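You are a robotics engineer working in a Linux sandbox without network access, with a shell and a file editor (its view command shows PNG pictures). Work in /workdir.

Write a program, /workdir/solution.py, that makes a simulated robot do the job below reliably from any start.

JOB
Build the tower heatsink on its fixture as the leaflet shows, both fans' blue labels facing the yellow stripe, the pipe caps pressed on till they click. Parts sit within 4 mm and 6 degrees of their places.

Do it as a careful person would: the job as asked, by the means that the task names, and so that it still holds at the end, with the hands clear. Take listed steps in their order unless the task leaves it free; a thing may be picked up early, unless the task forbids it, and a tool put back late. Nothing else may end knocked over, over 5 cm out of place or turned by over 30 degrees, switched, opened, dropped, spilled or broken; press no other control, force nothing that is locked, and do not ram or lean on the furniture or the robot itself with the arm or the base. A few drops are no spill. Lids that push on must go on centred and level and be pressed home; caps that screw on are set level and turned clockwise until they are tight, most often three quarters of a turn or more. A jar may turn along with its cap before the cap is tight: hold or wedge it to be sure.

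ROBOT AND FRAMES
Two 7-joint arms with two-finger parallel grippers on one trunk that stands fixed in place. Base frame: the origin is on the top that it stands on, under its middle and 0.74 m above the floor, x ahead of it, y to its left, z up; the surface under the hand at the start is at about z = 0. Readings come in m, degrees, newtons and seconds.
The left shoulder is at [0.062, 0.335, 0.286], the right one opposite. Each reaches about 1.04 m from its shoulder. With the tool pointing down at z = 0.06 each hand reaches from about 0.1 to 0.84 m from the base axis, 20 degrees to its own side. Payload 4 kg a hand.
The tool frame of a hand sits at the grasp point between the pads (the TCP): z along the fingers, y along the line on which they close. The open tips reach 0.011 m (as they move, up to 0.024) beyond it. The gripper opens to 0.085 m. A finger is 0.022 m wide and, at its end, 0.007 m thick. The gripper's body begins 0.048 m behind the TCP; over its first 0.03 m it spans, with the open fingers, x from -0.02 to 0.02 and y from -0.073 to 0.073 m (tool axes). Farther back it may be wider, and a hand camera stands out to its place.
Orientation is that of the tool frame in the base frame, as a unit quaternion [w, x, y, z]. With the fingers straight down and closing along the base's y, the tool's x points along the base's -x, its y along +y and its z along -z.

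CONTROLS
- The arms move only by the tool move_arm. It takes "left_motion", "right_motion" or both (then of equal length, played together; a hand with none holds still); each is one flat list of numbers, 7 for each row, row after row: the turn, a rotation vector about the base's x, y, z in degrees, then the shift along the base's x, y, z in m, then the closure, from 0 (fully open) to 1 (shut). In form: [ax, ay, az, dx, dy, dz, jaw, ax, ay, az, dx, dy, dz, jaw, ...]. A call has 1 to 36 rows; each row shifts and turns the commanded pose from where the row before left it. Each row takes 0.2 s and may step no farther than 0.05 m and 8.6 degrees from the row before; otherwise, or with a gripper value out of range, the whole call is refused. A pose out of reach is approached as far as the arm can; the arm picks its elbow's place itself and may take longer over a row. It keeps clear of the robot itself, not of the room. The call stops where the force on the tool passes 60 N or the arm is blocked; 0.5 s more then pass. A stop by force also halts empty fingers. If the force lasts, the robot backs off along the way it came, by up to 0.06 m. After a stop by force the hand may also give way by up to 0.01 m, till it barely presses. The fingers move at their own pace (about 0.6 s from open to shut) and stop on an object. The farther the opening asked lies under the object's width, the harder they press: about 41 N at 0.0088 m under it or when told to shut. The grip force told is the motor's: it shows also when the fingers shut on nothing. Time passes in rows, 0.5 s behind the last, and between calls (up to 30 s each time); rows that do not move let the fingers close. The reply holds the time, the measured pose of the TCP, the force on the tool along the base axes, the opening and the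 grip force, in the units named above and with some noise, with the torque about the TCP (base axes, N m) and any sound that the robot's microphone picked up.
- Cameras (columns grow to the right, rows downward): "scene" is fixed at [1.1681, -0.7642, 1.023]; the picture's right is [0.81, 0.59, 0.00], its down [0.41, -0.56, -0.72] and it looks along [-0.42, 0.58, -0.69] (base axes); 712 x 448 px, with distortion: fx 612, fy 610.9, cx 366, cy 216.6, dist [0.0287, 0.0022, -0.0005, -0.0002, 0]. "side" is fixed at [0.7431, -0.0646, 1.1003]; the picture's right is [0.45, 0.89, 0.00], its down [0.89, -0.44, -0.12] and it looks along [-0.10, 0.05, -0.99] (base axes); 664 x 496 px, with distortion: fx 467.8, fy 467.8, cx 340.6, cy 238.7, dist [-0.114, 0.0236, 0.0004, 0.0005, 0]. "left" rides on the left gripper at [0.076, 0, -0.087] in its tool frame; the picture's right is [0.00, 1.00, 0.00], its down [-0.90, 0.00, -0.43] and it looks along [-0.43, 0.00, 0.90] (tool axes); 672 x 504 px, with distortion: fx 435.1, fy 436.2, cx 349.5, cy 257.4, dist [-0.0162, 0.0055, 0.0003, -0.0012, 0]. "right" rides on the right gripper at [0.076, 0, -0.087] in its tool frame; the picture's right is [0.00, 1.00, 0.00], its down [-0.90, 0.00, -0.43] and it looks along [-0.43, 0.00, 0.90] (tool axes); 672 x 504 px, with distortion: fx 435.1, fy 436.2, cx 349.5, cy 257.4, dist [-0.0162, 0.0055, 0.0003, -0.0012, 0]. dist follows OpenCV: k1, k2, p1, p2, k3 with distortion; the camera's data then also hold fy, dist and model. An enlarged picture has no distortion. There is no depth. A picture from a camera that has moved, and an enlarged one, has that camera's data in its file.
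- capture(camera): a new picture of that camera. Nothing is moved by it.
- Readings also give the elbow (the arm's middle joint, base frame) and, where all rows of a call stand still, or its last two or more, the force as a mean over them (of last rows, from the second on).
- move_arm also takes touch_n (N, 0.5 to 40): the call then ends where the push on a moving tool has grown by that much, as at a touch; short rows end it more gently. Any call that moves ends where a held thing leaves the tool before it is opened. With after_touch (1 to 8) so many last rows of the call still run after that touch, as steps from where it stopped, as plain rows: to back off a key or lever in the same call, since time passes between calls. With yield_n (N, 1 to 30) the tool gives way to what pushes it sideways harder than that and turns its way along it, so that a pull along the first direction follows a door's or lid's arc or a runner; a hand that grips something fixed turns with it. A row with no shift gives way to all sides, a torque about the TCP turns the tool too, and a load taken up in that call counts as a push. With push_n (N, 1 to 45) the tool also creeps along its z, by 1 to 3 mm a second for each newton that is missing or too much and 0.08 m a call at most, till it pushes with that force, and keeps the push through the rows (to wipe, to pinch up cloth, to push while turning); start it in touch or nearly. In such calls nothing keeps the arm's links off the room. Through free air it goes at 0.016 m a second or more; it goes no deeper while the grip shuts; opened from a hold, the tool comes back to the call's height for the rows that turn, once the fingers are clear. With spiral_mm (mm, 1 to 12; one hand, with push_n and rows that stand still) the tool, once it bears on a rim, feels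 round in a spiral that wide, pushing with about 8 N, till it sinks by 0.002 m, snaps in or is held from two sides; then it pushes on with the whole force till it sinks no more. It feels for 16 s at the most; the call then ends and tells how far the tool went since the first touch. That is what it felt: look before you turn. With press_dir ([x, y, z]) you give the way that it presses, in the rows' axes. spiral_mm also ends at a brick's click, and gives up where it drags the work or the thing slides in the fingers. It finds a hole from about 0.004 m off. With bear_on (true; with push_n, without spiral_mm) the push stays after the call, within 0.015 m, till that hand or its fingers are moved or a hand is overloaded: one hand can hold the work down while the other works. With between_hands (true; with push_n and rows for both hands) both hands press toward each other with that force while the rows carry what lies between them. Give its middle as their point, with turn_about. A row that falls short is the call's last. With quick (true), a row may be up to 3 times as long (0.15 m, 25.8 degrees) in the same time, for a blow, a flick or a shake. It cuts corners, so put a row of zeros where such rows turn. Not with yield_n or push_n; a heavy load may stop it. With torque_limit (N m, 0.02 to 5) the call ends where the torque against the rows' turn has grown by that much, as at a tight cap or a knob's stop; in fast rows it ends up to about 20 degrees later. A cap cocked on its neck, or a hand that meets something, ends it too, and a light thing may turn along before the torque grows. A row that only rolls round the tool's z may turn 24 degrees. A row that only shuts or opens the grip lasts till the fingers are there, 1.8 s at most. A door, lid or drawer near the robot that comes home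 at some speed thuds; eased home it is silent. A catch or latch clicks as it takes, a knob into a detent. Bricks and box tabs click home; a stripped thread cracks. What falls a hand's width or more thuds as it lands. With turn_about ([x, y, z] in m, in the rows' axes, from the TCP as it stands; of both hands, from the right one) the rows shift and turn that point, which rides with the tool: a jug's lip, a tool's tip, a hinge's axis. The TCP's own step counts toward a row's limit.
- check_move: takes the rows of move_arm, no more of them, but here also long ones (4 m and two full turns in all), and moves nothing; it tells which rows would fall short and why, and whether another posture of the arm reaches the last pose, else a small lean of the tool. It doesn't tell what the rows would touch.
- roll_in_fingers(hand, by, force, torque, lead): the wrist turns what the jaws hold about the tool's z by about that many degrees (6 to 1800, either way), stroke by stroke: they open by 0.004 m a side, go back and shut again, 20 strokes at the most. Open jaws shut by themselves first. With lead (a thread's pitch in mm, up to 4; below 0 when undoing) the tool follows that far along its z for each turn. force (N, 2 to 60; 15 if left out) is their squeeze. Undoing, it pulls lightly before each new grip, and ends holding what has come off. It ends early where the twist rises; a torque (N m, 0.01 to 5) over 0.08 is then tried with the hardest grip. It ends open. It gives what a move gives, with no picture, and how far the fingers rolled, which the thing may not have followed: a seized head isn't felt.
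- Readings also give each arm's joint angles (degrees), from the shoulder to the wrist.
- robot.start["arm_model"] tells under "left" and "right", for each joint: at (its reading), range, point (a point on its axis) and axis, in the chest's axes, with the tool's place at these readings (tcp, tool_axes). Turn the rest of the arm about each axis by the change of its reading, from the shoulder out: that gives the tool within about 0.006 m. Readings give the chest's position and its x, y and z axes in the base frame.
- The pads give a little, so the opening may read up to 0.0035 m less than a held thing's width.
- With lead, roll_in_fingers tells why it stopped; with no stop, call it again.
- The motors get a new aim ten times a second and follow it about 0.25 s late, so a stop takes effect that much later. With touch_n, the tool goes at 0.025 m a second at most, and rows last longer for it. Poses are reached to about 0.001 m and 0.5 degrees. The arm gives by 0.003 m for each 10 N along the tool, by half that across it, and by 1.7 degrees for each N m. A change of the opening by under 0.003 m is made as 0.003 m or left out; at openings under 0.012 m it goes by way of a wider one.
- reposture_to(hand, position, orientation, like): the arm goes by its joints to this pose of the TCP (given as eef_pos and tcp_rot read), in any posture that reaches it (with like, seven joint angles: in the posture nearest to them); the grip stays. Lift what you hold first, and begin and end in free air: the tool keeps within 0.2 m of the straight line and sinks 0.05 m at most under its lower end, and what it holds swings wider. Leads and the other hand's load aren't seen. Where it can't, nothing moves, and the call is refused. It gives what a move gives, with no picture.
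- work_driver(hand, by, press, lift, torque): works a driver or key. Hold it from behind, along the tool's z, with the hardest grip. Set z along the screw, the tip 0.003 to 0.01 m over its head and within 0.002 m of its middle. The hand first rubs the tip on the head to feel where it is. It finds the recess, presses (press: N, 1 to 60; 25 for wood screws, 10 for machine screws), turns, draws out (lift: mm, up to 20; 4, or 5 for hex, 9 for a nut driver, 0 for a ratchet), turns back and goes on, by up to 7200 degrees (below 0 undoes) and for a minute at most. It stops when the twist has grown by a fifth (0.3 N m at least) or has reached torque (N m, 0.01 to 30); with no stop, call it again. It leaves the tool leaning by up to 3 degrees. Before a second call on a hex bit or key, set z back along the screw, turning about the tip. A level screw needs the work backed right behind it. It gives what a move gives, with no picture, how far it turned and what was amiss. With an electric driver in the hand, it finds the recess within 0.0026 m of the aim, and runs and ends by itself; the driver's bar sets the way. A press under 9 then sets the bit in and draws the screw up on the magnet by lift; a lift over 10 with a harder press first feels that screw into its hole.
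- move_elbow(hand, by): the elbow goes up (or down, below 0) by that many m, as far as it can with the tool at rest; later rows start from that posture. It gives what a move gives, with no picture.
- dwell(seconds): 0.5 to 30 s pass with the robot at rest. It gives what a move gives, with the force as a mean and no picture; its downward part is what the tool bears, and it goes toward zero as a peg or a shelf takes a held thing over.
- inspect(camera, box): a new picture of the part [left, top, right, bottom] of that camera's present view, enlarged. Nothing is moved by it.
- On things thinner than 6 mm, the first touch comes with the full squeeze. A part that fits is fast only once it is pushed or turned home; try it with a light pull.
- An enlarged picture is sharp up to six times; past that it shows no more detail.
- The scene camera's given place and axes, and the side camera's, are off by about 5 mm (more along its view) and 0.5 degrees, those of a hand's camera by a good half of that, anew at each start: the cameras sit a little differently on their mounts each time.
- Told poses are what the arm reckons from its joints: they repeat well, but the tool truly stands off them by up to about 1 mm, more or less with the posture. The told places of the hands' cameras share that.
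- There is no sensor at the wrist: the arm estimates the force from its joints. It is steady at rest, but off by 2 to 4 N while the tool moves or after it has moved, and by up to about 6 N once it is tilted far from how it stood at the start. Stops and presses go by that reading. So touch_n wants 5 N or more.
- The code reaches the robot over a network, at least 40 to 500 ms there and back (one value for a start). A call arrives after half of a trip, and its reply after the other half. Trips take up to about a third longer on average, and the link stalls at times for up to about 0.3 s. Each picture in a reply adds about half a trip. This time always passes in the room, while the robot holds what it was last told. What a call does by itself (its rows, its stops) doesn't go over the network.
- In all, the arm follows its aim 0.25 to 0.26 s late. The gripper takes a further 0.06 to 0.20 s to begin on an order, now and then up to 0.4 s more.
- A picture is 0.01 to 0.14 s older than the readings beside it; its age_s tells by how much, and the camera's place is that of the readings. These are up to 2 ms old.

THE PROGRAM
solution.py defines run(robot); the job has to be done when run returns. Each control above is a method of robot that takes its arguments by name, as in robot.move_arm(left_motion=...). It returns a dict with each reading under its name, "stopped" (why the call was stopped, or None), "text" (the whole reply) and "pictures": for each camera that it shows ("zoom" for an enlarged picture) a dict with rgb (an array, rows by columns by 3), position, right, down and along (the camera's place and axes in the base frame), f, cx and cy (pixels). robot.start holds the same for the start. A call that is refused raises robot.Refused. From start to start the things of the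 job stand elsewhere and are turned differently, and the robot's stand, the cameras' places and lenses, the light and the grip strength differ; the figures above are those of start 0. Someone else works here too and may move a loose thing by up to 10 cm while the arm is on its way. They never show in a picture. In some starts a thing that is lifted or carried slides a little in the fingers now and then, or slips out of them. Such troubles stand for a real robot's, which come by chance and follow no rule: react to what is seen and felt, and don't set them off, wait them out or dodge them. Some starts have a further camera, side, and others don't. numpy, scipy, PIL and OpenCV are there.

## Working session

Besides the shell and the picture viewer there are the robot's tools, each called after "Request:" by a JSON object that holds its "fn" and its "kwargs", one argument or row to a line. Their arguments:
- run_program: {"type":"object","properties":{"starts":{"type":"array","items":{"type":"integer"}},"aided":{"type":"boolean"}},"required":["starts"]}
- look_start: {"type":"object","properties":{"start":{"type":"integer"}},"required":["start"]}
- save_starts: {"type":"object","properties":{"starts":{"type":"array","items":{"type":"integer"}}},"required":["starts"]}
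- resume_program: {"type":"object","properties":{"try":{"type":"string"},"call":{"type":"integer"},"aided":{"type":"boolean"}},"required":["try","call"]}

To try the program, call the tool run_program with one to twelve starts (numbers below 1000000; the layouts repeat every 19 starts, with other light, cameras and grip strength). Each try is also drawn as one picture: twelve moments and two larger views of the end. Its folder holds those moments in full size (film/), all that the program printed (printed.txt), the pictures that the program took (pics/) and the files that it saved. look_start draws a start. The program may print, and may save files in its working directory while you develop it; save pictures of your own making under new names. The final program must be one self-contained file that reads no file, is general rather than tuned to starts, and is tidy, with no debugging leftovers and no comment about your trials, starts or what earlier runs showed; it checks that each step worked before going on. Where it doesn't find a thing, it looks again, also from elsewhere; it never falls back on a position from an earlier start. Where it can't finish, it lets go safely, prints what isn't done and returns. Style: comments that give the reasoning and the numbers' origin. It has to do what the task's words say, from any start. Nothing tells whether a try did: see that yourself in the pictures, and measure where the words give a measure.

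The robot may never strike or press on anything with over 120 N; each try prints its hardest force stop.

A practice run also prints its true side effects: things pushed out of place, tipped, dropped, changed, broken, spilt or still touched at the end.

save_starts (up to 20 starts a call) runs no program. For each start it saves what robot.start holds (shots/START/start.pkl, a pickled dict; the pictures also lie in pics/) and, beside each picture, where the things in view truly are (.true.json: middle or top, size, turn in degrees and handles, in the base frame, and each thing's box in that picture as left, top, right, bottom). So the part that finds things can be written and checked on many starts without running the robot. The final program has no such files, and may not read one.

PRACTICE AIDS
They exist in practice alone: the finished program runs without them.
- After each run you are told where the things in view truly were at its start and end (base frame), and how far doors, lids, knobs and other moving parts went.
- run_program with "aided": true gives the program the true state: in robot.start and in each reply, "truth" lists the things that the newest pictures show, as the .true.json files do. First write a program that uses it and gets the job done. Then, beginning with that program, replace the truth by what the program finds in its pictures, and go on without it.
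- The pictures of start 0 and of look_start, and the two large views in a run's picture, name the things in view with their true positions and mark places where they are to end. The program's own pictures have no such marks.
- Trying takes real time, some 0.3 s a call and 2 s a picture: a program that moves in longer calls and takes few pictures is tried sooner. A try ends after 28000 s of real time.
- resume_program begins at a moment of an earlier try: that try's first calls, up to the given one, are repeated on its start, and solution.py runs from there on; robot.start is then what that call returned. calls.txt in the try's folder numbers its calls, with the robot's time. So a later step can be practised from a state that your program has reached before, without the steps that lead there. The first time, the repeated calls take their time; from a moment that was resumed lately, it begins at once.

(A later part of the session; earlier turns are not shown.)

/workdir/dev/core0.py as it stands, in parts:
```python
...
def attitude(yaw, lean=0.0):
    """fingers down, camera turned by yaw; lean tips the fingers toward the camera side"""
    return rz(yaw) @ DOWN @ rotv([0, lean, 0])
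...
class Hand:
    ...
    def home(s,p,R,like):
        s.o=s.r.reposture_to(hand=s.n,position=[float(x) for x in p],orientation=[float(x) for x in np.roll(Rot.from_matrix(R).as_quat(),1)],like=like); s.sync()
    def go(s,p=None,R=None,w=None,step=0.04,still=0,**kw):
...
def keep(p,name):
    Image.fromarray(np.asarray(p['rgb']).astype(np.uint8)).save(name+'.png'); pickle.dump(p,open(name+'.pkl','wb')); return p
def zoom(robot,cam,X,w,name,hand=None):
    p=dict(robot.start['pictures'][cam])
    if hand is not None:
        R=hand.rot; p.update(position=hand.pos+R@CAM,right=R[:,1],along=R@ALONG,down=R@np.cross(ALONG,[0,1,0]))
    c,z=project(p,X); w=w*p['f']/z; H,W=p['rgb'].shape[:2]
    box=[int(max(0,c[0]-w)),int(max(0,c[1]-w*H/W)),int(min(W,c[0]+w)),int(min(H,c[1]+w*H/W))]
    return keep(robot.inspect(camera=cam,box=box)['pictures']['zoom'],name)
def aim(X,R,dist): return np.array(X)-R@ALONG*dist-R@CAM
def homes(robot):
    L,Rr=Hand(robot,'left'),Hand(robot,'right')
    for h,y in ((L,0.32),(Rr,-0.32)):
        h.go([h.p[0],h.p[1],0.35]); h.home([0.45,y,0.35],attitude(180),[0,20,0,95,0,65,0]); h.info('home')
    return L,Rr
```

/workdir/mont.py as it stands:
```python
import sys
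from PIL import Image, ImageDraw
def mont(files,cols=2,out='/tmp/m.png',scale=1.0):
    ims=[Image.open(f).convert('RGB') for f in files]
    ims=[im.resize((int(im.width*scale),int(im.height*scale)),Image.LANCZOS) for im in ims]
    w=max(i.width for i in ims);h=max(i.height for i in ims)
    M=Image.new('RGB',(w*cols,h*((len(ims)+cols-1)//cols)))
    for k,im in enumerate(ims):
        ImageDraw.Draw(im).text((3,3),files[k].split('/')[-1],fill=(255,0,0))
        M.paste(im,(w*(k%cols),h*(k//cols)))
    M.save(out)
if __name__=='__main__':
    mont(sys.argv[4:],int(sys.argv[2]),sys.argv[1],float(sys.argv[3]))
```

```bash
cd /workdir/runs/008_start16; sed 's/q \[[^]]*\]//' printed.txt | cut -c1-330 | head -48; python3 ../../mont.py /tmp/m0.png 3 0.75 [lrs]_pipe?.png rfull0.png base_set.png s_end.png
```

```text
home t 9.6 p [0.4499, 0.3203, 0.3501] dcmd [0. 0. 0.] [0. 0. 0.] F [1.2, -0.6, 0.9] M [-0.09, 0.04, -0.04] w 0.0851 0.0  []
home t 19.8 p [0.45, -0.3198, 0.3501] dcmd [0. 0. 0.] [0. 0. 0.] F [2.7, -1.8, 0.3] M [0.17, 0.43, 0.26] w 0.0851 0.1  []
at base t 29.0 p [0.5847, -0.245, 0.0358] dcmd [-0.3  0.  -0.2] [0.1 0.1 0. ] F [1.6, 1.1, 1.1] M [-0.29, 0.12, 0.3] w 0.0551 0.1  []
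shut t 30.6 p [0.5849, -0.2452, 0.0361] dcmd [-0.1 -0.2  0.1] [ 0.2 -0.   0. ] F [3.4, 1.3, 0.9] M [-0.35, 0.38, 0.37] w 0.038 44.2  []
lift t 31.8 p [0.5842, -0.2453, 0.0758] dcmd [-0.8 -0.3 -0.2] [0.1 0.1 0. ] F [0.7, -1.3, -3.2] M [0.19, -0.08, 0.24] w 0.038 43.5  []
over t 34.9 p [0.4994, -0.0512, 0.0751] dcmd [-0.8 -0.6 -0.9] [-0.1 -0.1  0. ] F [-0.5, -0.5, -0.9] M [-0.04, -0.25, 0.14] w 0.038 43.4  []
over t 36.1 p [0.5001, -0.0505, 0.0599] dcmd [-0.1  0.1 -0.1] [ 0.2 -0.   0. ] F [1.7, -2.4, -2.6] M [0.31, 0.31, 0.11] w 0.038 43.7  []
touch t 38.9 p [0.4997, -0.0504, 0.0482] dcmd [0. 0. 0.] [0. 0. 0.] F [0.4, -0.5, -0.6] M [0.06, -0.06, 0.26] w 0.038 44.1  ["stopped in row 9 (right hand): the force on the tool changed by as much as was asked; the commanded pose now lies on the row's line, as far along as t"]
rest t 40.6 p [0.4998, -0.0504, 0.0483] dcmd [0.1 0.  0.1] [ 0.1 -0.1 -0. ] F [0.3, -0.4, -0.6] M [0.06, -0.07, 0.26] w 0.038 43.7  []
open t 41.9 p [0.4999, -0.0504, 0.0485] dcmd [0.2 0.  0.3] [ 0.1 -0.1 -0. ] F [-1.0, 0.1, 0.5] M [-0.04, -0.27, 0.28] w 0.0505 0.0  []
    [('base block', [0.5, -0.05, 0.03], 90.0, 0)]
L t 49.6 p [0.5951, 0.0858, 0.1698] dcmd [0. 0. 0.] [0. 0. 0.] F [1.0, -0.4, 2.4] M [0.08, -0.03, -0.13] w 0.0851 0.0  []
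at pipe t 54.3 p [0.52, -0.3397, 0.1454] dcmd [ 0.   0.3 -0.6] [-0.1 -0.1  0. ] F [0.8, -1.7, 2.3] M [0.27, 0.03, 0.33] w 0.0251 0.0  []
shut t 56.6 p [0.5204, -0.3398, 0.1456] dcmd [ 0.4  0.2 -0.4] [0. 0. 0.] F [1.1, 0.0, 0.3] M [0.13, 0.27, 0.15] w 0.008 43.9  []
lift t 58.4 p [0.521, -0.3403, 0.2002] dcmd [ 1.  -0.3  0.2] [-0.1 -0.2 -0. ] F [0.2, 0.2, -1.4] M [0.08, 0.23, 0.28] w 0.008 44.3  []
over t 65.1 p [0.5008, -0.085, 0.1901] dcmd [ 0.6 -1.4  0.1] [-0.1 -0.2 -0. ] F [0.8, -0.4, -0.4] M [-0.15, 0.19, 0.2] w 0.008 43.8  []
touch t 71.1 p [0.5009, -0.0849, 0.1817] dcmd [0. 0. 0.] [0. 0. 0.] F [-1.3, -0.8, 1.4] M [0.26, -0.3, 0.31] w 0.008 43.5  ["stopped in row 8 (right hand): the force on the tool changed by as much as was asked; the commanded pose now lies on the row's line, as far along as t"]
rest t 73.3 p [0.5002, -0.0844, 0.1817] dcmd [-0.7  0.5  0. ] [0. 0. 0.] F [-0.3, -0.6, 1.6] M [0.22, -0.38, 0.2] w 0.008 44.0  []
spiral t 92.1 p [0.5028, -0.082, 0.1609] dcmd [0. 0. 0.] [0. 0. 0.] F [-3.1, -2.0, 6.2] M [0.42, 0.37, 0.22] w 0.008 43.8  ['the right tool went since the first touch: [0.0019, 0.0014, -0.0006]']
open t 94.1 p [0.5025, -0.0821, 0.1608] dcmd [-0.3 -0.1 -0.1] [0.  0.2 0. ] F [1.0, -1.7, 1.2] M [0.42, 0.09, 0.19] w 0.0205 0.0  []
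    [('base block', [0.5, -0.05, 0.03], 91.0, 0), ('short heat pipe', [0.52, -0.46, 0.082], 90.0, 0), ('short heat pipe', [0.52, -0.42, 0.082], 90.0, 0), ('short heat pipe', [0.52, -0.38, 0.082], 90.0, 0), ('short heat pipe', [0.501, -0.083, 0.098], 93.0, 0)]
at pipe t 101.1 p [0.5213, -0.3801, 0.1413] dcmd [ 1.3 -0.1 -4.7] [-0.2 -0.5  0.5] F [2.2, -0.2, 1.7] M [-0.03, 0.18, 0.12] w 0.0251 0.0  []
shut t 103.4 p [0.5209, -0.3808, 0.1418] dcmd [ 0.9 -0.8 -4.2] [ 0.1 -0.4  0.6] F [1.8, -1.0, 2.4] M [0.36, 0.27, 0.03] w 0.008 43.8  []
lift t 105.0 p [0.5206, -0.381, 0.1955] dcmd [ 0.6 -1.  -4.5] [-0.2 -0.5  0.6] F [3.0, -0.6, 0.7] M [0.02, 0.41, -0.03] w 0.008 43.7  []
over t 111.9 p [0.5014, -0.0639, 0.186] dcmd [ 1.2 -2.3 -4. ] [-0.2 -0.5  0.6] F [0.4, -1.9, -1.0] M [0.22, 0.09, 0.21] w 0.008 43.4  []
touch t 117.7 p [0.501, -0.0633, 0.1785] dcmd [0. 0. 0.] [0. 0. 0.] F [2.4, -0.2, 2.1] M [0.0, 0.17, 0.03] w 0.008 43.8  ["stopped in row 6 (right hand): the force on the tool changed by as much as was asked; the commanded pose now lies on the row's line, as far along as t"]
rest t 119.9 p [0.5011, -0.0633, 0.1785] dcmd [0.1 0.  0. ] [0. 0. 0.] F [2.2, -0.3, 1.9] M [-0.01, 0.2, 0.03] w 0.008 43.7  []
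spiral t 129.2 p [0.4978, -0.0602, 0.1583] dcmd [0. 0. 0.] [0. 0. 0.] F [1.3, -0.8, -0.6] M [0.08, -0.04, 0.13] w 0.008 43.4  ['the right tool went since the first touch: [-0.0035, 0.0018, -0.0202]', 'stopped in row 3 (right hand): it sank and bears again, or is held from two sides; the commanded pose is now the measured one']
open t 130.7 p [0.4978, -0.0601, 0.1583] dcmd [0.  0.1 0. ] [0. 0. 0.] F [1.4, -0.7, -0.6] M [0.08, -0.04, 0.13] w 0.0198 0.0  []
    [('base block', [0.5, -0.05, 0.03], 90.0, 0), ('short heat pipe', [0.52, -0.46, 0.082], 90.0, 0), ('short heat pipe', [0.52, -0.42, 0.082], 90.0, 0), ('short heat pipe', [0.5, -0.061, 0.098], 101.0, 0), ('short heat pipe', [0.5, -0.083, 0.098], 93.0, 0)]
at pipe t 137.6 p [0.521, -0.42, 0.1455] dcmd [ 1.   0.  -0.5] [0. 0. 0.] F [2.0, 0.3, 1.4] M [-0.01, 0.39, 0.24] w 0.0255 0.0  []
shut t 139.2 p [0.5198, -0.4195, 0.1462] dcmd [-0.2  0.5  0.2] [-0.1  0.2 -0. ] F [1.5, -1.3, 2.0] M [0.14, 0.45, 0.17] w 0.008 44.1  []
lift t 140.8 p [0.5207, -0.4199, 0.2003] dcmd [0.7 0.1 0.3] [0. 0. 0.] F [1.5, -2.2, 0.6] M [0.2, 0.15, -0.06] w 0.008 43.9  []
over t 147.5 p [0.5, -0.0396, 0.1903] dcmd [-0.2  0.   0.3] [ 0.1 -0.1  0. ] F [1.0, -3.1, 2.9] M [0.38, 0.03, 0.07] w 0.008 43.5  []
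touch t 150.1 p [0.5009, -0.0394, 0.1817] dcmd [0. 0. 0.] [0. 0. 0.] F [1.3, -0.9, 1.6] M [0.14, 0.08, 0.27] w 0.008 43.9  ["stopped in row 8 (right hand): the force on the tool changed by as much as was asked; the commanded pose now lies on the row's line, as far along as t"]
rest t 151.7 p [0.5009, -0.0393, 0.1817] dcmd [0.  0.1 0. ] [0. 0. 0.] F [1.4, -0.8, 1.3] M [0.16, 0.08, 0.26] w 0.008 43.7  []
spiral t 163.5 p [0.497, -0.0391, 0.1616] dcmd [0. 0. 0.] [0. 0. 0.] F [1.5, -2.5, 3.4] M [0.26, 0.23, 0.16] w 0.008 43.7  ['the right tool went since the first touch: [-0.0039, -0.0001, -0.0204]', 'stopped in row 3 (right hand): it sank and bears again, or is held from two sides; the commanded pose is now the measured one']
open t 164.9 p [0.4969, -0.0391, 0.1614] dcmd [-0.1  0.  -0.2] [0. 0. 0.] F [1.5, -2.5, 2.2] M [0.27, 0.21, 0.16] w 0.0198 0.1  []
    [('base block', [0.5, -0.05, 0.03], 90.0, 0), ('short heat pipe', [0.52, -0.46, 0.082], 90.0, 0), ('short heat pipe', [0.499, -0.039, 0.098], 101.0, 0), ('short heat pipe', [0.5, -0.061, 0.098], 101.0, 0), ('short heat pipe', [0.5, -0.083, 0.098], 93.0, 0)]
at pipe t 172.1 p [0.5207, -0.4596, 0.1459] dcmd [ 0.7  0.4 -0.1] [0. 0. 0.] F [0.3, 0.1, 1.9] M [-0.12, 0.07, 0.04] w 0.0255 0.1  []
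shut t 173.7 p [0.5194, -0.4599, 0.146] dcmd [-0.6  0.1  0. ] [ 0.   0.3 -0.1] F [-0.2, -0.5, 1.6] M [-0.01, 0.34, 0.06] w 0.008 44.0  []
lift t 175.3 p [0.5197, -0.4598, 0.2008] dcmd [-0.3  0.2  0.8] [0. 0. 0.] F [0.1, -1.1, 1.8] M [0.16, -0.14, 0.01] w 0.008 44.4  []
over t 183.9 p [0.4994, -0.0164, 0.1912] dcmd [-0.8  1.2  1.2] [ 0.1 -0.2  0. ] F [1.4, -0.6, 0.5] M [0.13, 0.09, 0.02] w 0.008 43.7  []
touch t 186.4 p [0.4998, -0.0167, 0.1819] dcmd [0. 0. 0.] [0. 0. 0.] F [3.6, 0.3, -0.2] M [-0.03, 0.67, 0.16] w 0.008 43.5  ["stopped in row 8 (right hand): the force on the tool changed by as much as was asked; the commanded pose now lies on the row's line, as far along as t"]
rest t 188.0 p [0.4998, -0.0166, 0.1819] dcmd [0.  0.1 0. ] [-0.1  0.1 -0. ] F [3.5, 0.3, -0.1] M [-0.05, 0.67, 0.16] w 0.008 44.1  []
spiral t 205.6 p [0.5009, -0.0193, 0.1815] dcmd [0. 0. 0.] [0. 0. 0.] F [1.7, 1.7, 7.7] M [-0.09, 0.56, 0.16] w 0.008 44.4  ['the right tool went since the first touch: [0.0009, -0.0029, -0.0007]']
open t 207.5 p [0.5005, -0.0189, 0.1814] dcmd [-0.4  0.4 -0.1] [-0.2  0.  -0. ] F [2.8, -0.4, -0.1] M [-0.08, 0.4, 0.11] w 0.0205 0.0  []
    [('base block', [0.5, -0.05, 0.03], 90.0, 0), ('short heat pipe', [0.418, -0.018, 0.025], 87.0, 108), ('short heat pipe', [0.5, -0.039, 0.098], 101.0, 0), ('short heat pipe', [0.5, -0.061, 0.098], 101.0, 0), ('short heat pipe', [0.5, -0.083, 0.098], 93.0, 0)]
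```

View /tmp/m0.png

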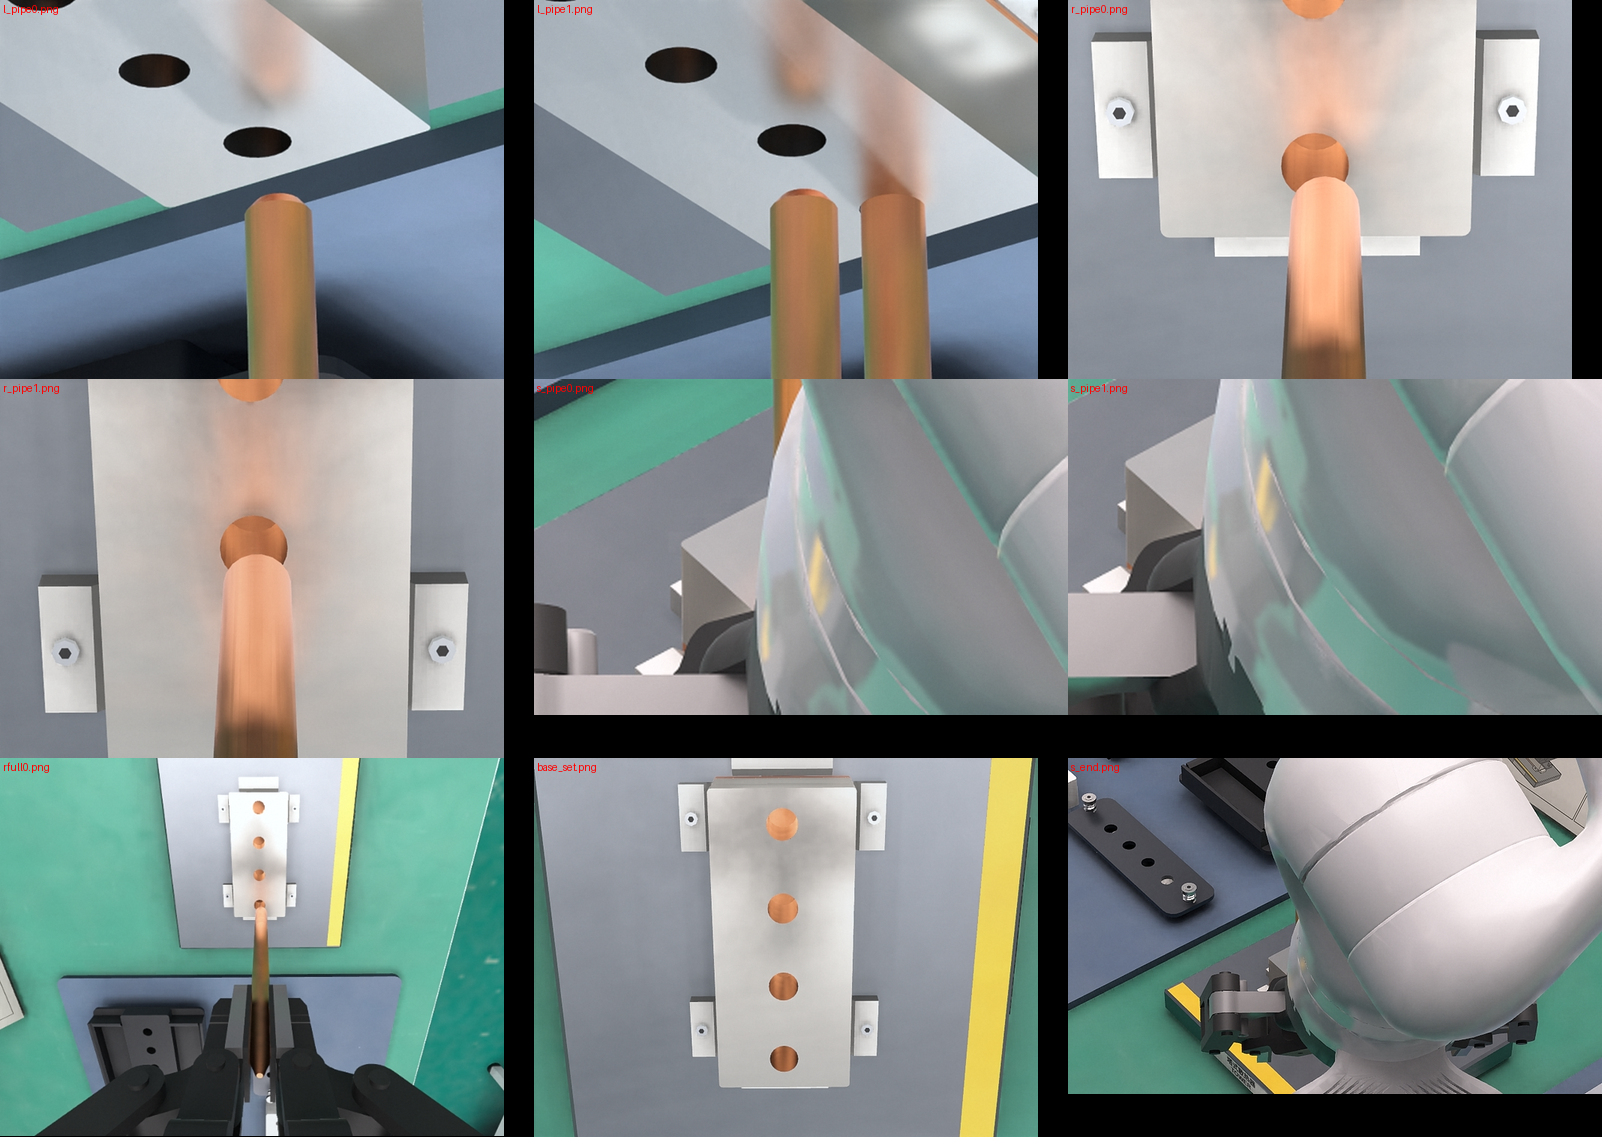

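```bash
cd /workdir/dev; cat core0.py > ../solution.py; cat >> ../solution.py <<'EOF'
def run(robot):
    T=robot.start['truth']; T=T['things'] if isinstance(T,dict) else T
    pickle.dump(T,open('truth.pkl','wb'))
    pos=lambda n,k=0:np.array([x for x in T if x['name']==n][k]['centre'])
    L,R=homes(robot)
    F=pos('base block')+[-0.085,0.195,0.002]
    def cap(h,name): keep(robot.capture(camera=h.n)['pictures'][h.n],name)
    def look(h,X,A,d,w,name,off=(0,0,0)):
        h.go(aim(X,A,d)+off,A); zoom(robot,h.n,X,w,name,h)
    for h,s,Y in ((R,-1,270),(L,1,90)):
        A=attitude(180,25)
        h.go(aim([0.5,s*0.28,0],A,0.45),A); cap(h,f'sv_{h.n}0')
        h.go(aim([0.5,0,0],A,0.45),A); cap(h,f'sv_{h.n}1')
        for i,(yaw,lean,d,off) in enumerate([(360-Y,0,0.22,(0,0,0)),(180,0,0.22,(0,0,0)),(Y,0,0.22,(0,0,0)),(Y,0,0.28,(0.07,0,0)),(Y,0,0.28,(-0.07,0,0)),(Y,35,0.22,(0,0,0))]):
            look(h,F,attitude(yaw,lean),d,0.12,f'cal_{h.n}{i}',off)
        h.go([0.5,s*0.1,0.3])
        if s<0:
            look(h,pos('base block'),attitude(Y,0),0.2,0.08,'base')
            h.go(h.p+[0,0,0.15])
            look(h,pos('short heat pipe',3)+[0,0,0.05],attitude(Y,0),0.2,0.08,'pipe3',(0,0,0))
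            look(h,pos('short heat pipe',1)+[0,0,0.05],attitude(180,0),0.22,0.12,'pipes',(0,0,0))
            h.go(h.p+[0,0,0.1],attitude(Y,0))
            look(h,pos('spring bracket'),attitude(Y,25),0.35,0.11,'bracket')
            look(h,pos('fan cradle'),attitude(Y,25),0.35,0.11,'cradle')
            look(h,pos('fan cradle'),attitude(Y,10),0.22,0.11,'cradle2')
            look(h,pos('top cover'),attitude(Y,0),0.22,0.11,'cover')
            h.go(h.p+[0,0,0.2])
            look(h,pos('pipe cap')+[0,0.05,0],attitude(Y,0),0.36,0.11,'caps')
        else:
            look(h,pos('fin pack',1),attitude(Y,20),0.22,0.1,'fin')
            h.go(h.p+[0,0,0.1])
            look(h,pos('tower fan',0)+[0,0,0.02],attitude(180,0),0.2,0.08,'fan0')
            look(h,pos('tower fan',1)+[0,0,0.02],attitude(180,0),0.2,0.08,'fan1')
        h.go([0.45,s*0.35,0.35]); h.home([0.45,s*0.35,0.35],attitude(180),[0,20,0,95,0,65,0])
EOF
```

```text
(no output)
```

Request:
{"fn": "run_program", "kwargs": {
  "starts": [16,1,3,8,12,15],
  "aided": true
}}

```text
start 16: the program ran to its end; ended at 141 s after 68 calls; force stops 0; side effects: none; picture: runs/009_start16/film.png
truly, at the start (base frame, m): base block middle [0.585, -0.245, 0.018], turned 90.0 degrees; spring bracket middle [0.51, -0.245, 0.021], turned 90.0 degrees; fan cradle middle [0.395, -0.24, 0.021], turned 90.0 degrees; tower fan middle [0.57, 0.3, 0.046], turned 90.0 degrees; tower fan middle [0.485, 0.3, 0.046], turned 90.0 degrees; fin pack middle [0.581, 0.14, 0.013], turned 90.0 degrees; fin pack middle [0.507, 0.14, 0.013], turned 90.0 degrees; fin pack middle [0.433, 0.14, 0.013], turned 90.0 degrees; fin pack middle [0.359, 0.14, 0.013], turned 90.0 degrees; fin pack middle [0.385, 0.3,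 0.013], turned 90.0 degrees; top cover middle [0.41, -0.4, 0.015], turned 90.0 degrees; short heat pipe middle [0.52, -0.46, 0.082], turned 90.0 degrees; short heat pipe middle [0.52, -0.42, 0.082], turned 90.0 degrees; short heat pipe middle [0.52, -0.38, 0.082], turned 90.0 degrees; short heat pipe middle [0.52, -0.34, 0.082], turned 90.0 degrees; pipe cap middle [0.585, -0.46, 0.017], turned 90.0 degrees
truly, at the end (base frame, m): base block middle [0.585, -0.245, 0.018], turned 90.0 degrees; spring bracket middle [0.51, -0.245, 0.021], turned 90.0 degrees; fan cradle middle [0.395, -0.24, 0.021], turned 90.0 degrees; tower fan middle [0.57, 0.3, 0.046], turned 90.0 degrees; tower fan middle [0.485, 0.3, 0.046], turned 90.0 degrees; fin pack middle [0.581, 0.14, 0.013], turned 90.0 degrees; fin pack middle [0.507, 0.14, 0.013], turned 90.0 degrees; fin pack middle [0.433, 0.14, 0.013], turned 90.0 degrees; fin pack middle [0.359, 0.14, 0.013], turned 90.0 degrees; fin pack middle [0.385, 0.3, 0.013], turned 90.0 degrees; top cover middle [0.41, -0.4, 0.015], turned 90.0 degrees; short heat pipe middle [0.52, -0.46, 0.082], turned 90.0 degrees; short heat pipe middle [0.52, -0.42, 0.082], turned 90.0 degrees; short heat pipe middle [0.52, -0.38, 0.082], turned 90.0 degrees; short heat pipe middle [0.52, -0.34, 0.082], turned 90.0 degrees; pipe cap middle [0.585, -0.46, 0.017], turned 90.0 degrees
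home t 9.6 p [0.4502, 0.3204, 0.35] dcmd [0. 0. 0.] [0. 0. 0.] F [1.5, -2.1, 0.2] M [0.24, 0.07, -0.02] w 0.0851 0.0 q [3.5, 10.6, 2.7, 86.7, -0.4, 82.6, -0.8] []
home t 19.8 p [0.45, -0.3195, 0.3498] dcmd [0. 0. 0.] [0. 0. 0.] F [2.8, -1.9, 0.3] M [0.18, 0.43, 0.27] w 0.0851 0.1 q [2.0, 10.9, 0.9, 86.4, -0.3, 83.0, -1.2] []

start 1: the program ran to its end; ended at 128 s after 68 calls; force stops 0; side effects: none; picture: runs/009_start1/film.png
truly, at the start (base frame, m): base block middle [0.585, -0.245, 0.018], turned 90.0 degrees; spring bracket middle [0.51, -0.245, 0.021], turned 90.0 degrees; fan cradle middle [0.395, -0.24, 0.021], turned 90.0 degrees; tower fan middle [0.585, 0.333, 0.046], turned 92.0 degrees; tower fan middle [0.501, 0.329, 0.046], turned 92.0 degrees; fin pack middle [0.603, 0.173, 0.013], turned 92.0 degrees; fin pack middle [0.529, 0.17, 0.013], turned 92.0 degrees; fin pack middle [0.455, 0.167, 0.013], turned 92.0 degrees; fin pack middle [0.381, 0.164, 0.013], turned 92.0 degrees; fin pack middle [0.401, 0.325, 0.013], turned 92.0 degrees; top cover middle [0.41, -0.4, 0.015], turned 90.0 degrees; short heat pipe middle [0.52, -0.46, 0.082], turned 90.0 degrees; short heat pipe middle [0.52, -0.42, 0.082], turned 90.0 degrees; short heat pipe middle [0.52, -0.38, 0.082], turned 90.0 degrees; short heat pipe middle [0.52, -0.34, 0.082], turned 90.0 degrees; pipe cap middle [0.585, -0.46, 0.017], turned 90.0 degrees
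truly, at the end (base frame, m): base block middle [0.585, -0.245, 0.018], turned 90.0 degrees; spring bracket middle [0.51, -0.245, 0.021], turned 90.0 degrees; fan cradle middle [0.395, -0.24, 0.021], turned 90.0 degrees; tower fan middle [0.585, 0.333, 0.046], turned 92.0 degrees; tower fan middle [0.501, 0.329, 0.046], turned 92.0 degrees; fin pack middle [0.603, 0.173, 0.013], turned 92.0 degrees; fin pack middle [0.529, 0.17, 0.013], turned 92.0 degrees; fin pack middle [0.455, 0.167, 0.013], turned 92.0 degrees; fin pack middle [0.381, 0.164, 0.013], turned 92.0 degrees; fin pack middle [0.401, 0.325, 0.013], turned 92.0 degrees; top cover middle [0.41, -0.4, 0.015], turned 90.0 degrees; short heat pipe middle [0.52, -0.46, 0.082], turned 90.0 degrees; short heat pipe middle [0.52, -0.42, 0.082], turned 90.0 degrees; short heat pipe middle [0.52, -0.38, 0.082], turned 90.0 degrees; short heat pipe middle [0.52, -0.34, 0.082], turned 90.0 degrees; pipe cap middle [0.585, -0.46, 0.017], turned 90.0 degrees
home t 9.2 p [0.4498, 0.3202, 0.35] dcmd [0. 0. 0.] [0. 0. 0.] F [2.1, 0.5, -0.8] M [-0.14, 0.04, 0.27] w 0.0852 0.1 q [3.1, 10.7, 2.0, 86.6, -0.1, 82.7, -1.0] []
home t 19.1 p [0.4501, -0.3199, 0.3502] dcmd [0. 0. 0.] [0. 0. 0.] F [1.0, -1.9, -0.5] M [0.28, -0.02, 0.07] w 0.0852 0.0 q [1.9, 10.7, 0.7, 86.5, -0.1, 82.8, -1.3] []

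start 3: the program ran to its end; ended at 105 s after 68 calls; force stops 0; side effects: none; picture: runs/009_start3/film.png
truly, at the start (base frame, m): base block middle [0.635, -0.195, 0.018], turned 90.0 degrees; spring bracket middle [0.56, -0.195, 0.021], turned 90.0 degrees; fan cradle middle [0.445, -0.19, 0.021], turned 90.0 degrees; tower fan middle [0.62, 0.35, 0.046], turned 90.0 degrees; tower fan middle [0.535, 0.35, 0.046], turned 90.0 degrees; fin pack middle [0.631, 0.19, 0.013], turned 90.0 degrees; fin pack middle [0.557, 0.19, 0.013], turned 90.0 degrees; fin pack middle [0.483, 0.19, 0.013], turned 90.0 degrees; fin pack middle [0.409, 0.19, 0.013], turned 90.0 degrees; fin pack middle [0.435, 0.35, 0.013], turned 90.0 degrees; top cover middle [0.46, -0.35, 0.015], turned 90.0 degrees; short heat pipe middle [0.57, -0.41, 0.082], turned 90.0 degrees; short heat pipe middle [0.57, -0.37, 0.082], turned 90.0 degrees; short heat pipe middle [0.57, -0.33, 0.082], turned 90.0 degrees; short heat pipe middle [0.57, -0.29, 0.082], turned 90.0 degrees; pipe cap middle [0.635, -0.41, 0.017], turned 90.0 degrees
truly, at the end (base frame, m): base block middle [0.635, -0.195, 0.018], turned 90.0 degrees; spring bracket middle [0.56, -0.195, 0.021], turned 90.0 degrees; fan cradle middle [0.445, -0.19, 0.021], turned 90.0 degrees; tower fan middle [0.62, 0.35, 0.046], turned 90.0 degrees; tower fan middle [0.535, 0.35, 0.046], turned 90.0 degrees; fin pack middle [0.631, 0.19, 0.013], turned 90.0 degrees; fin pack middle [0.557, 0.19, 0.013], turned 90.0 degrees; fin pack middle [0.483, 0.19, 0.013], turned 90.0 degrees; fin pack middle [0.409, 0.19, 0.013], turned 90.0 degrees; fin pack middle [0.435, 0.35, 0.013], turned 90.0 degrees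; top cover middle [0.46, -0.35, 0.015], turned 90.0 degrees; short heat pipe middle [0.57, -0.41, 0.082], turned 90.0 degrees; short heat pipe middle [0.57, -0.37, 0.082], turned 90.0 degrees; short heat pipe middle [0.57, -0.33, 0.082], turned 90.0 degrees; short heat pipe middle [0.57, -0.29, 0.082], turned 90.0 degrees; pipe cap middle [0.635, -0.41, 0.017], turned 90.0 degrees
home t 9.0 p [0.4496, 0.3199, 0.3503] dcmd [0. 0. 0.] [0. 0. 0.] F [-0.9, -0.8, -2.1] M [0.14, -0.23, 0.06] w 0.0852 0.1 q [3.5, 10.8, 2.7, 86.5, -0.5, 83.0, -0.5] []
home t 18.8 p [0.4499, -0.3198, 0.3499] dcmd [0. 0. 0.] [0. 0. 0.] F [1.7, -0.7, 1.4] M [0.14, 0.28, 0.24] w 0.0852 0.0 q [1.5, 10.7, 0.2, 86.6, 0.0, 82.6, -1.2] []

start 8: the program ran to its end; ended at 122 s after 68 calls; force stops 0; side effects: none; picture: runs/009_start8/film.png
truly, at the start (base frame, m): base block middle [0.585, -0.245, 0.018], turned 90.0 degrees; spring bracket middle [0.51, -0.245, 0.021], turned 90.0 degrees; fan cradle middle [0.395, -0.24, 0.021], turned 90.0 degrees; tower fan middle [0.57, 0.31, 0.046], turned 90.0 degrees; tower fan middle [0.485, 0.31, 0.046], turned 90.0 degrees; fin pack middle [0.581, 0.15, 0.013], turned 90.0 degrees; fin pack middle [0.507, 0.15, 0.013], turned 90.0 degrees; fin pack middle [0.433, 0.15, 0.013], turned 90.0 degrees; fin pack middle [0.359, 0.149, 0.013], turned 90.0 degrees; fin pack middle [0.385, 0.31, 0.013], turned 90.0 degrees; top cover middle [0.41, -0.4, 0.015], turned 90.0 degrees; short heat pipe middle [0.52, -0.46, 0.082], turned 90.0 degrees; short heat pipe middle [0.52, -0.42, 0.082], turned 90.0 degrees; short heat pipe middle [0.52, -0.38, 0.082], turned 90.0 degrees; short heat pipe middle [0.52, -0.34, 0.082], turned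 90.0 degrees; pipe cap middle [0.585, -0.46, 0.017], turned 90.0 degrees
truly, at the end (base frame, m): base block middle [0.585, -0.245, 0.018], turned 90.0 degrees; spring bracket middle [0.51, -0.245, 0.021], turned 90.0 degrees; fan cradle middle [0.395, -0.24, 0.021], turned 90.0 degrees; tower fan middle [0.57, 0.31, 0.046], turned 90.0 degrees; tower fan middle [0.485, 0.31, 0.046], turned 90.0 degrees; fin pack middle [0.581, 0.15, 0.013], turned 90.0 degrees; fin pack middle [0.507, 0.15, 0.013], turned 90.0 degrees; fin pack middle [0.433, 0.15, 0.013], turned 90.0 degrees; fin pack middle [0.359, 0.149, 0.013], turned 90.0 degrees; fin pack middle [0.385, 0.31, 0.013], turned 90.0 degrees; top cover middle [0.41, -0.4, 0.015], turned 90.0 degrees; short heat pipe middle [0.52, -0.46, 0.082], turned 90.0 degrees; short heat pipe middle [0.52, -0.42, 0.082], turned 90.0 degrees; short heat pipe middle [0.52, -0.38, 0.082], turned 90.0 degrees; short heat pipe middle [0.52, -0.34, 0.082], turned 90.0 degrees; pipe cap middle [0.585, -0.46, 0.017], turned 90.0 degrees
home t 9.0 p [0.4496, 0.3199, 0.3503] dcmd [0. 0. 0.] [0. 0. 0.] F [-1.2, -2.7, -0.2] M [0.36, -0.16, 0.09] w 0.0851 0.0 q [3.1, 10.6, 2.2, 86.7, -0.3, 82.7, -0.8] []
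home t 19.2 p [0.4499, -0.3199, 0.3505] dcmd [0. 0. 0.] [0. 0. 0.] F [-0.3, 0.3, 0.2] M [0.03, -0.08, 0.11] w 0.0851 0.1 q [-1.4, 10.8, -3.3, 86.4, 0.6, 82.8, -1.8] []

start 12: the program ran to its end; ended at 121 s after 68 calls; force stops 0; side effects: none; picture: runs/009_start12/film.png
truly, at the start (base frame, m): base block middle [0.635, -0.195, 0.018], turned 90.0 degrees; spring bracket middle [0.56, -0.195, 0.021], turned 90.0 degrees; fan cradle middle [0.445, -0.19, 0.021], turned 90.0 degrees; tower fan middle [0.62, 0.35, 0.046], turned 90.0 degrees; tower fan middle [0.535, 0.35, 0.046], turned 90.0 degrees; fin pack middle [0.631, 0.19, 0.013], turned 90.0 degrees; fin pack middle [0.557, 0.19, 0.013], turned 90.0 degrees; fin pack middle [0.483, 0.19, 0.013], turned 90.0 degrees; fin pack middle [0.409, 0.19, 0.013], turned 90.0 degrees; fin pack middle [0.435, 0.35, 0.013], turned 90.0 degrees; top cover middle [0.46, -0.35, 0.015], turned 90.0 degrees; short heat pipe middle [0.57, -0.41, 0.082], turned 90.0 degrees; short heat pipe middle [0.57, -0.37, 0.082], turned 90.0 degrees; short heat pipe middle [0.57, -0.33, 0.082], turned 90.0 degrees; short heat pipe middle [0.57, -0.29, 0.082], turned 90.0 degrees; pipe cap middle [0.635, -0.41, 0.017], turned 90.0 degrees
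truly, at the end (base frame, m): base block middle [0.635, -0.195, 0.018], turned 90.0 degrees; spring bracket middle [0.56, -0.195, 0.021], turned 90.0 degrees; fan cradle middle [0.445, -0.19, 0.021], turned 90.0 degrees; tower fan middle [0.62, 0.35, 0.046], turned 90.0 degrees; tower fan middle [0.535, 0.35, 0.046], turned 90.0 degrees; fin pack middle [0.631, 0.19, 0.013], turned 90.0 degrees; fin pack middle [0.557, 0.19, 0.013], turned 90.0 degrees; fin pack middle [0.483, 0.19, 0.013], turned 90.0 degrees; fin pack middle [0.409, 0.19, 0.013], turned 90.0 degrees; fin pack middle [0.435, 0.35, 0.013], turned 90.0 degrees; top cover middle [0.46, -0.35, 0.015], turned 90.0 degrees; short heat pipe middle [0.57, -0.41, 0.082], turned 90.0 degrees; short heat pipe middle [0.57, -0.37, 0.082], turned 90.0 degrees; short heat pipe middle [0.57, -0.33, 0.082], turned 90.0 degrees; short heat pipe middle [0.57, -0.29, 0.082], turned 90.0 degrees; pipe cap middle [0.635, -0.41, 0.017], turned 90.0 degrees
home t 9.3 p [0.4499, 0.32, 0.3498] dcmd [0. 0. 0.] [0. 0. 0.] F [0.5, -0.5, -1.4] M [0.07, 0.08, -0.02] w 0.0853 0.1 q [3.5, 10.6, 3.1, 86.7, -0.9, 82.7, -0.4] []
home t 18.6 p [0.4498, -0.3204, 0.35] dcmd [0. 0. 0.] [0. 0. 0.] F [2.0, -0.1, -0.3] M [0.09, 0.29, 0.03] w 0.0853 0.0 q [0.5, 10.6, -1.1, 86.7, 0.4, 82.6, -1.4] []

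start 15: the program ran to its end; ended at 110 s after 68 calls; force stops 0; side effects: none; picture: runs/009_start15/film.png
truly, at the start (base frame, m): base block middle [0.585, -0.245, 0.018], turned 90.0 degrees; spring bracket middle [0.51, -0.245, 0.021], turned 90.0 degrees; fan cradle middle [0.395, -0.24, 0.021], turned 90.0 degrees; tower fan middle [0.568, 0.317, 0.046], turned 91.0 degrees; tower fan middle [0.483, 0.315, 0.046], turned 91.0 degrees; fin pack middle [0.583, 0.157, 0.013], turned 91.0 degrees; fin pack middle [0.509, 0.155, 0.013], turned 91.0 degrees; fin pack middle [0.435, 0.154, 0.013], turned 91.0 degrees; fin pack middle [0.362, 0.152, 0.013], turned 91.0 degrees; fin pack middle [0.383, 0.312, 0.013], turned 91.0 degrees; top cover middle [0.41, -0.4, 0.015], turned 90.0 degrees; short heat pipe middle [0.52, -0.46, 0.082], turned 90.0 degrees; short heat pipe middle [0.52, -0.42, 0.082], turned 90.0 degrees; short heat pipe middle [0.52, -0.38, 0.082], turned 90.0 degrees; short heat pipe middle [0.52, -0.34, 0.082], turned 90.0 degrees; pipe cap middle [0.585, -0.46, 0.017], turned 90.0 degrees
truly, at the end (base frame, m): base block middle [0.585, -0.245, 0.018], turned 90.0 degrees; spring bracket middle [0.51, -0.245, 0.021], turned 90.0 degrees; fan cradle middle [0.395, -0.24, 0.021], turned 90.0 degrees; tower fan middle [0.568, 0.317, 0.046], turned 91.0 degrees; tower fan middle [0.483, 0.315, 0.046], turned 91.0 degrees; fin pack middle [0.583, 0.157, 0.013], turned 91.0 degrees; fin pack middle [0.509, 0.155, 0.013], turned 91.0 degrees; fin pack middle [0.435, 0.154, 0.013], turned 91.0 degrees; fin pack middle [0.362, 0.152, 0.013], turned 91.0 degrees; fin pack middle [0.383, 0.312, 0.013], turned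 91.0 degrees; top cover middle [0.41, -0.4, 0.015], turned 90.0 degrees; short heat pipe middle [0.52, -0.46, 0.082], turned 90.0 degrees; short heat pipe middle [0.52, -0.42, 0.082], turned 90.0 degrees; short heat pipe middle [0.52, -0.38, 0.082], turned 90.0 degrees; short heat pipe middle [0.52, -0.34, 0.082], turned 90.0 degrees; pipe cap middle [0.585, -0.46, 0.017], turned 90.0 degrees
home t 9.0 p [0.45, 0.3202, 0.3501] dcmd [0. 0. 0.] [0. 0. 0.] F [-1.5, 0.8, 3.2] M [-0.22, -0.46, 0.08] w 0.0851 0.1 q [3.4, 10.8, 2.5, 86.5, -0.3, 82.9, -0.7] []
home t 17.9 p [0.4501, -0.3198, 0.3494] dcmd [0. 0. 0.] [0. 0. 0.] F [-0.9, -0.8, -1.0] M [0.05, -0.27, 0.09] w 0.0851 0.0 q [1.6, 10.8, 0.1, 86.5, 0.2, 82.7, -1.3] []
```

```bash
cd /workdir/runs; ls; cd 009*; python3 ../../mont.py /tmp/m0.png 4 0.6 sv_*.png base.png pipe3.png pipes.png bracket.png cradle.png cradle2.png cover.png caps.png fin.png fan0.png fan1.png cal_left3.png
```

```text
002_start16
003_start16
004_start16
005_start16
006_start16
007_start16
008_start16
009_start1
009_start12
009_start15
009_start16
009_start3
009_start8bash: cd: too many arguments
python3.13: can't open file '/workdir/runs/../../mont.py': [Errno 2] No such file or directory
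```

View /tmp/m0.png

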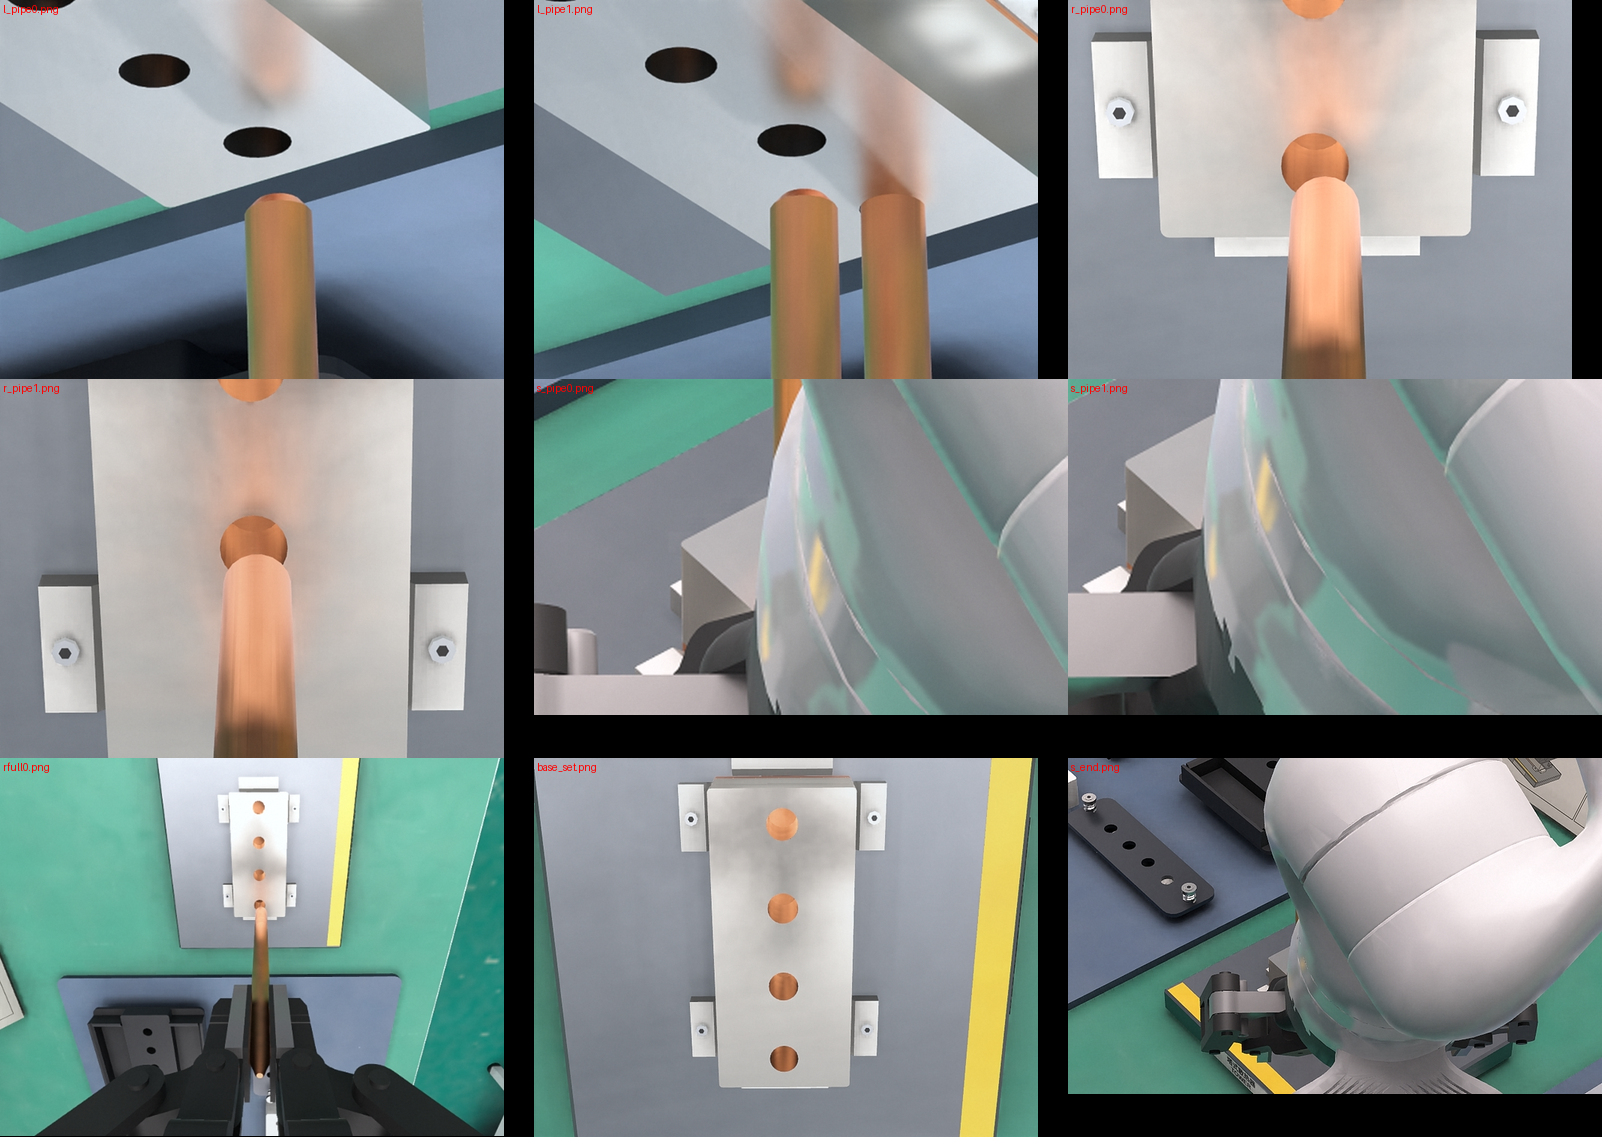

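```bash
cd /workdir/runs/009_start8 && python3 ../../mont.py /tmp/m1.png 4 0.6 sv_*.png base.png pipe3.png pipes.png bracket.png cradle.png cradle2.png cover.png caps.png fin.png fan0.png fan1.png cal_left3.png
```

```text
(no output)
```

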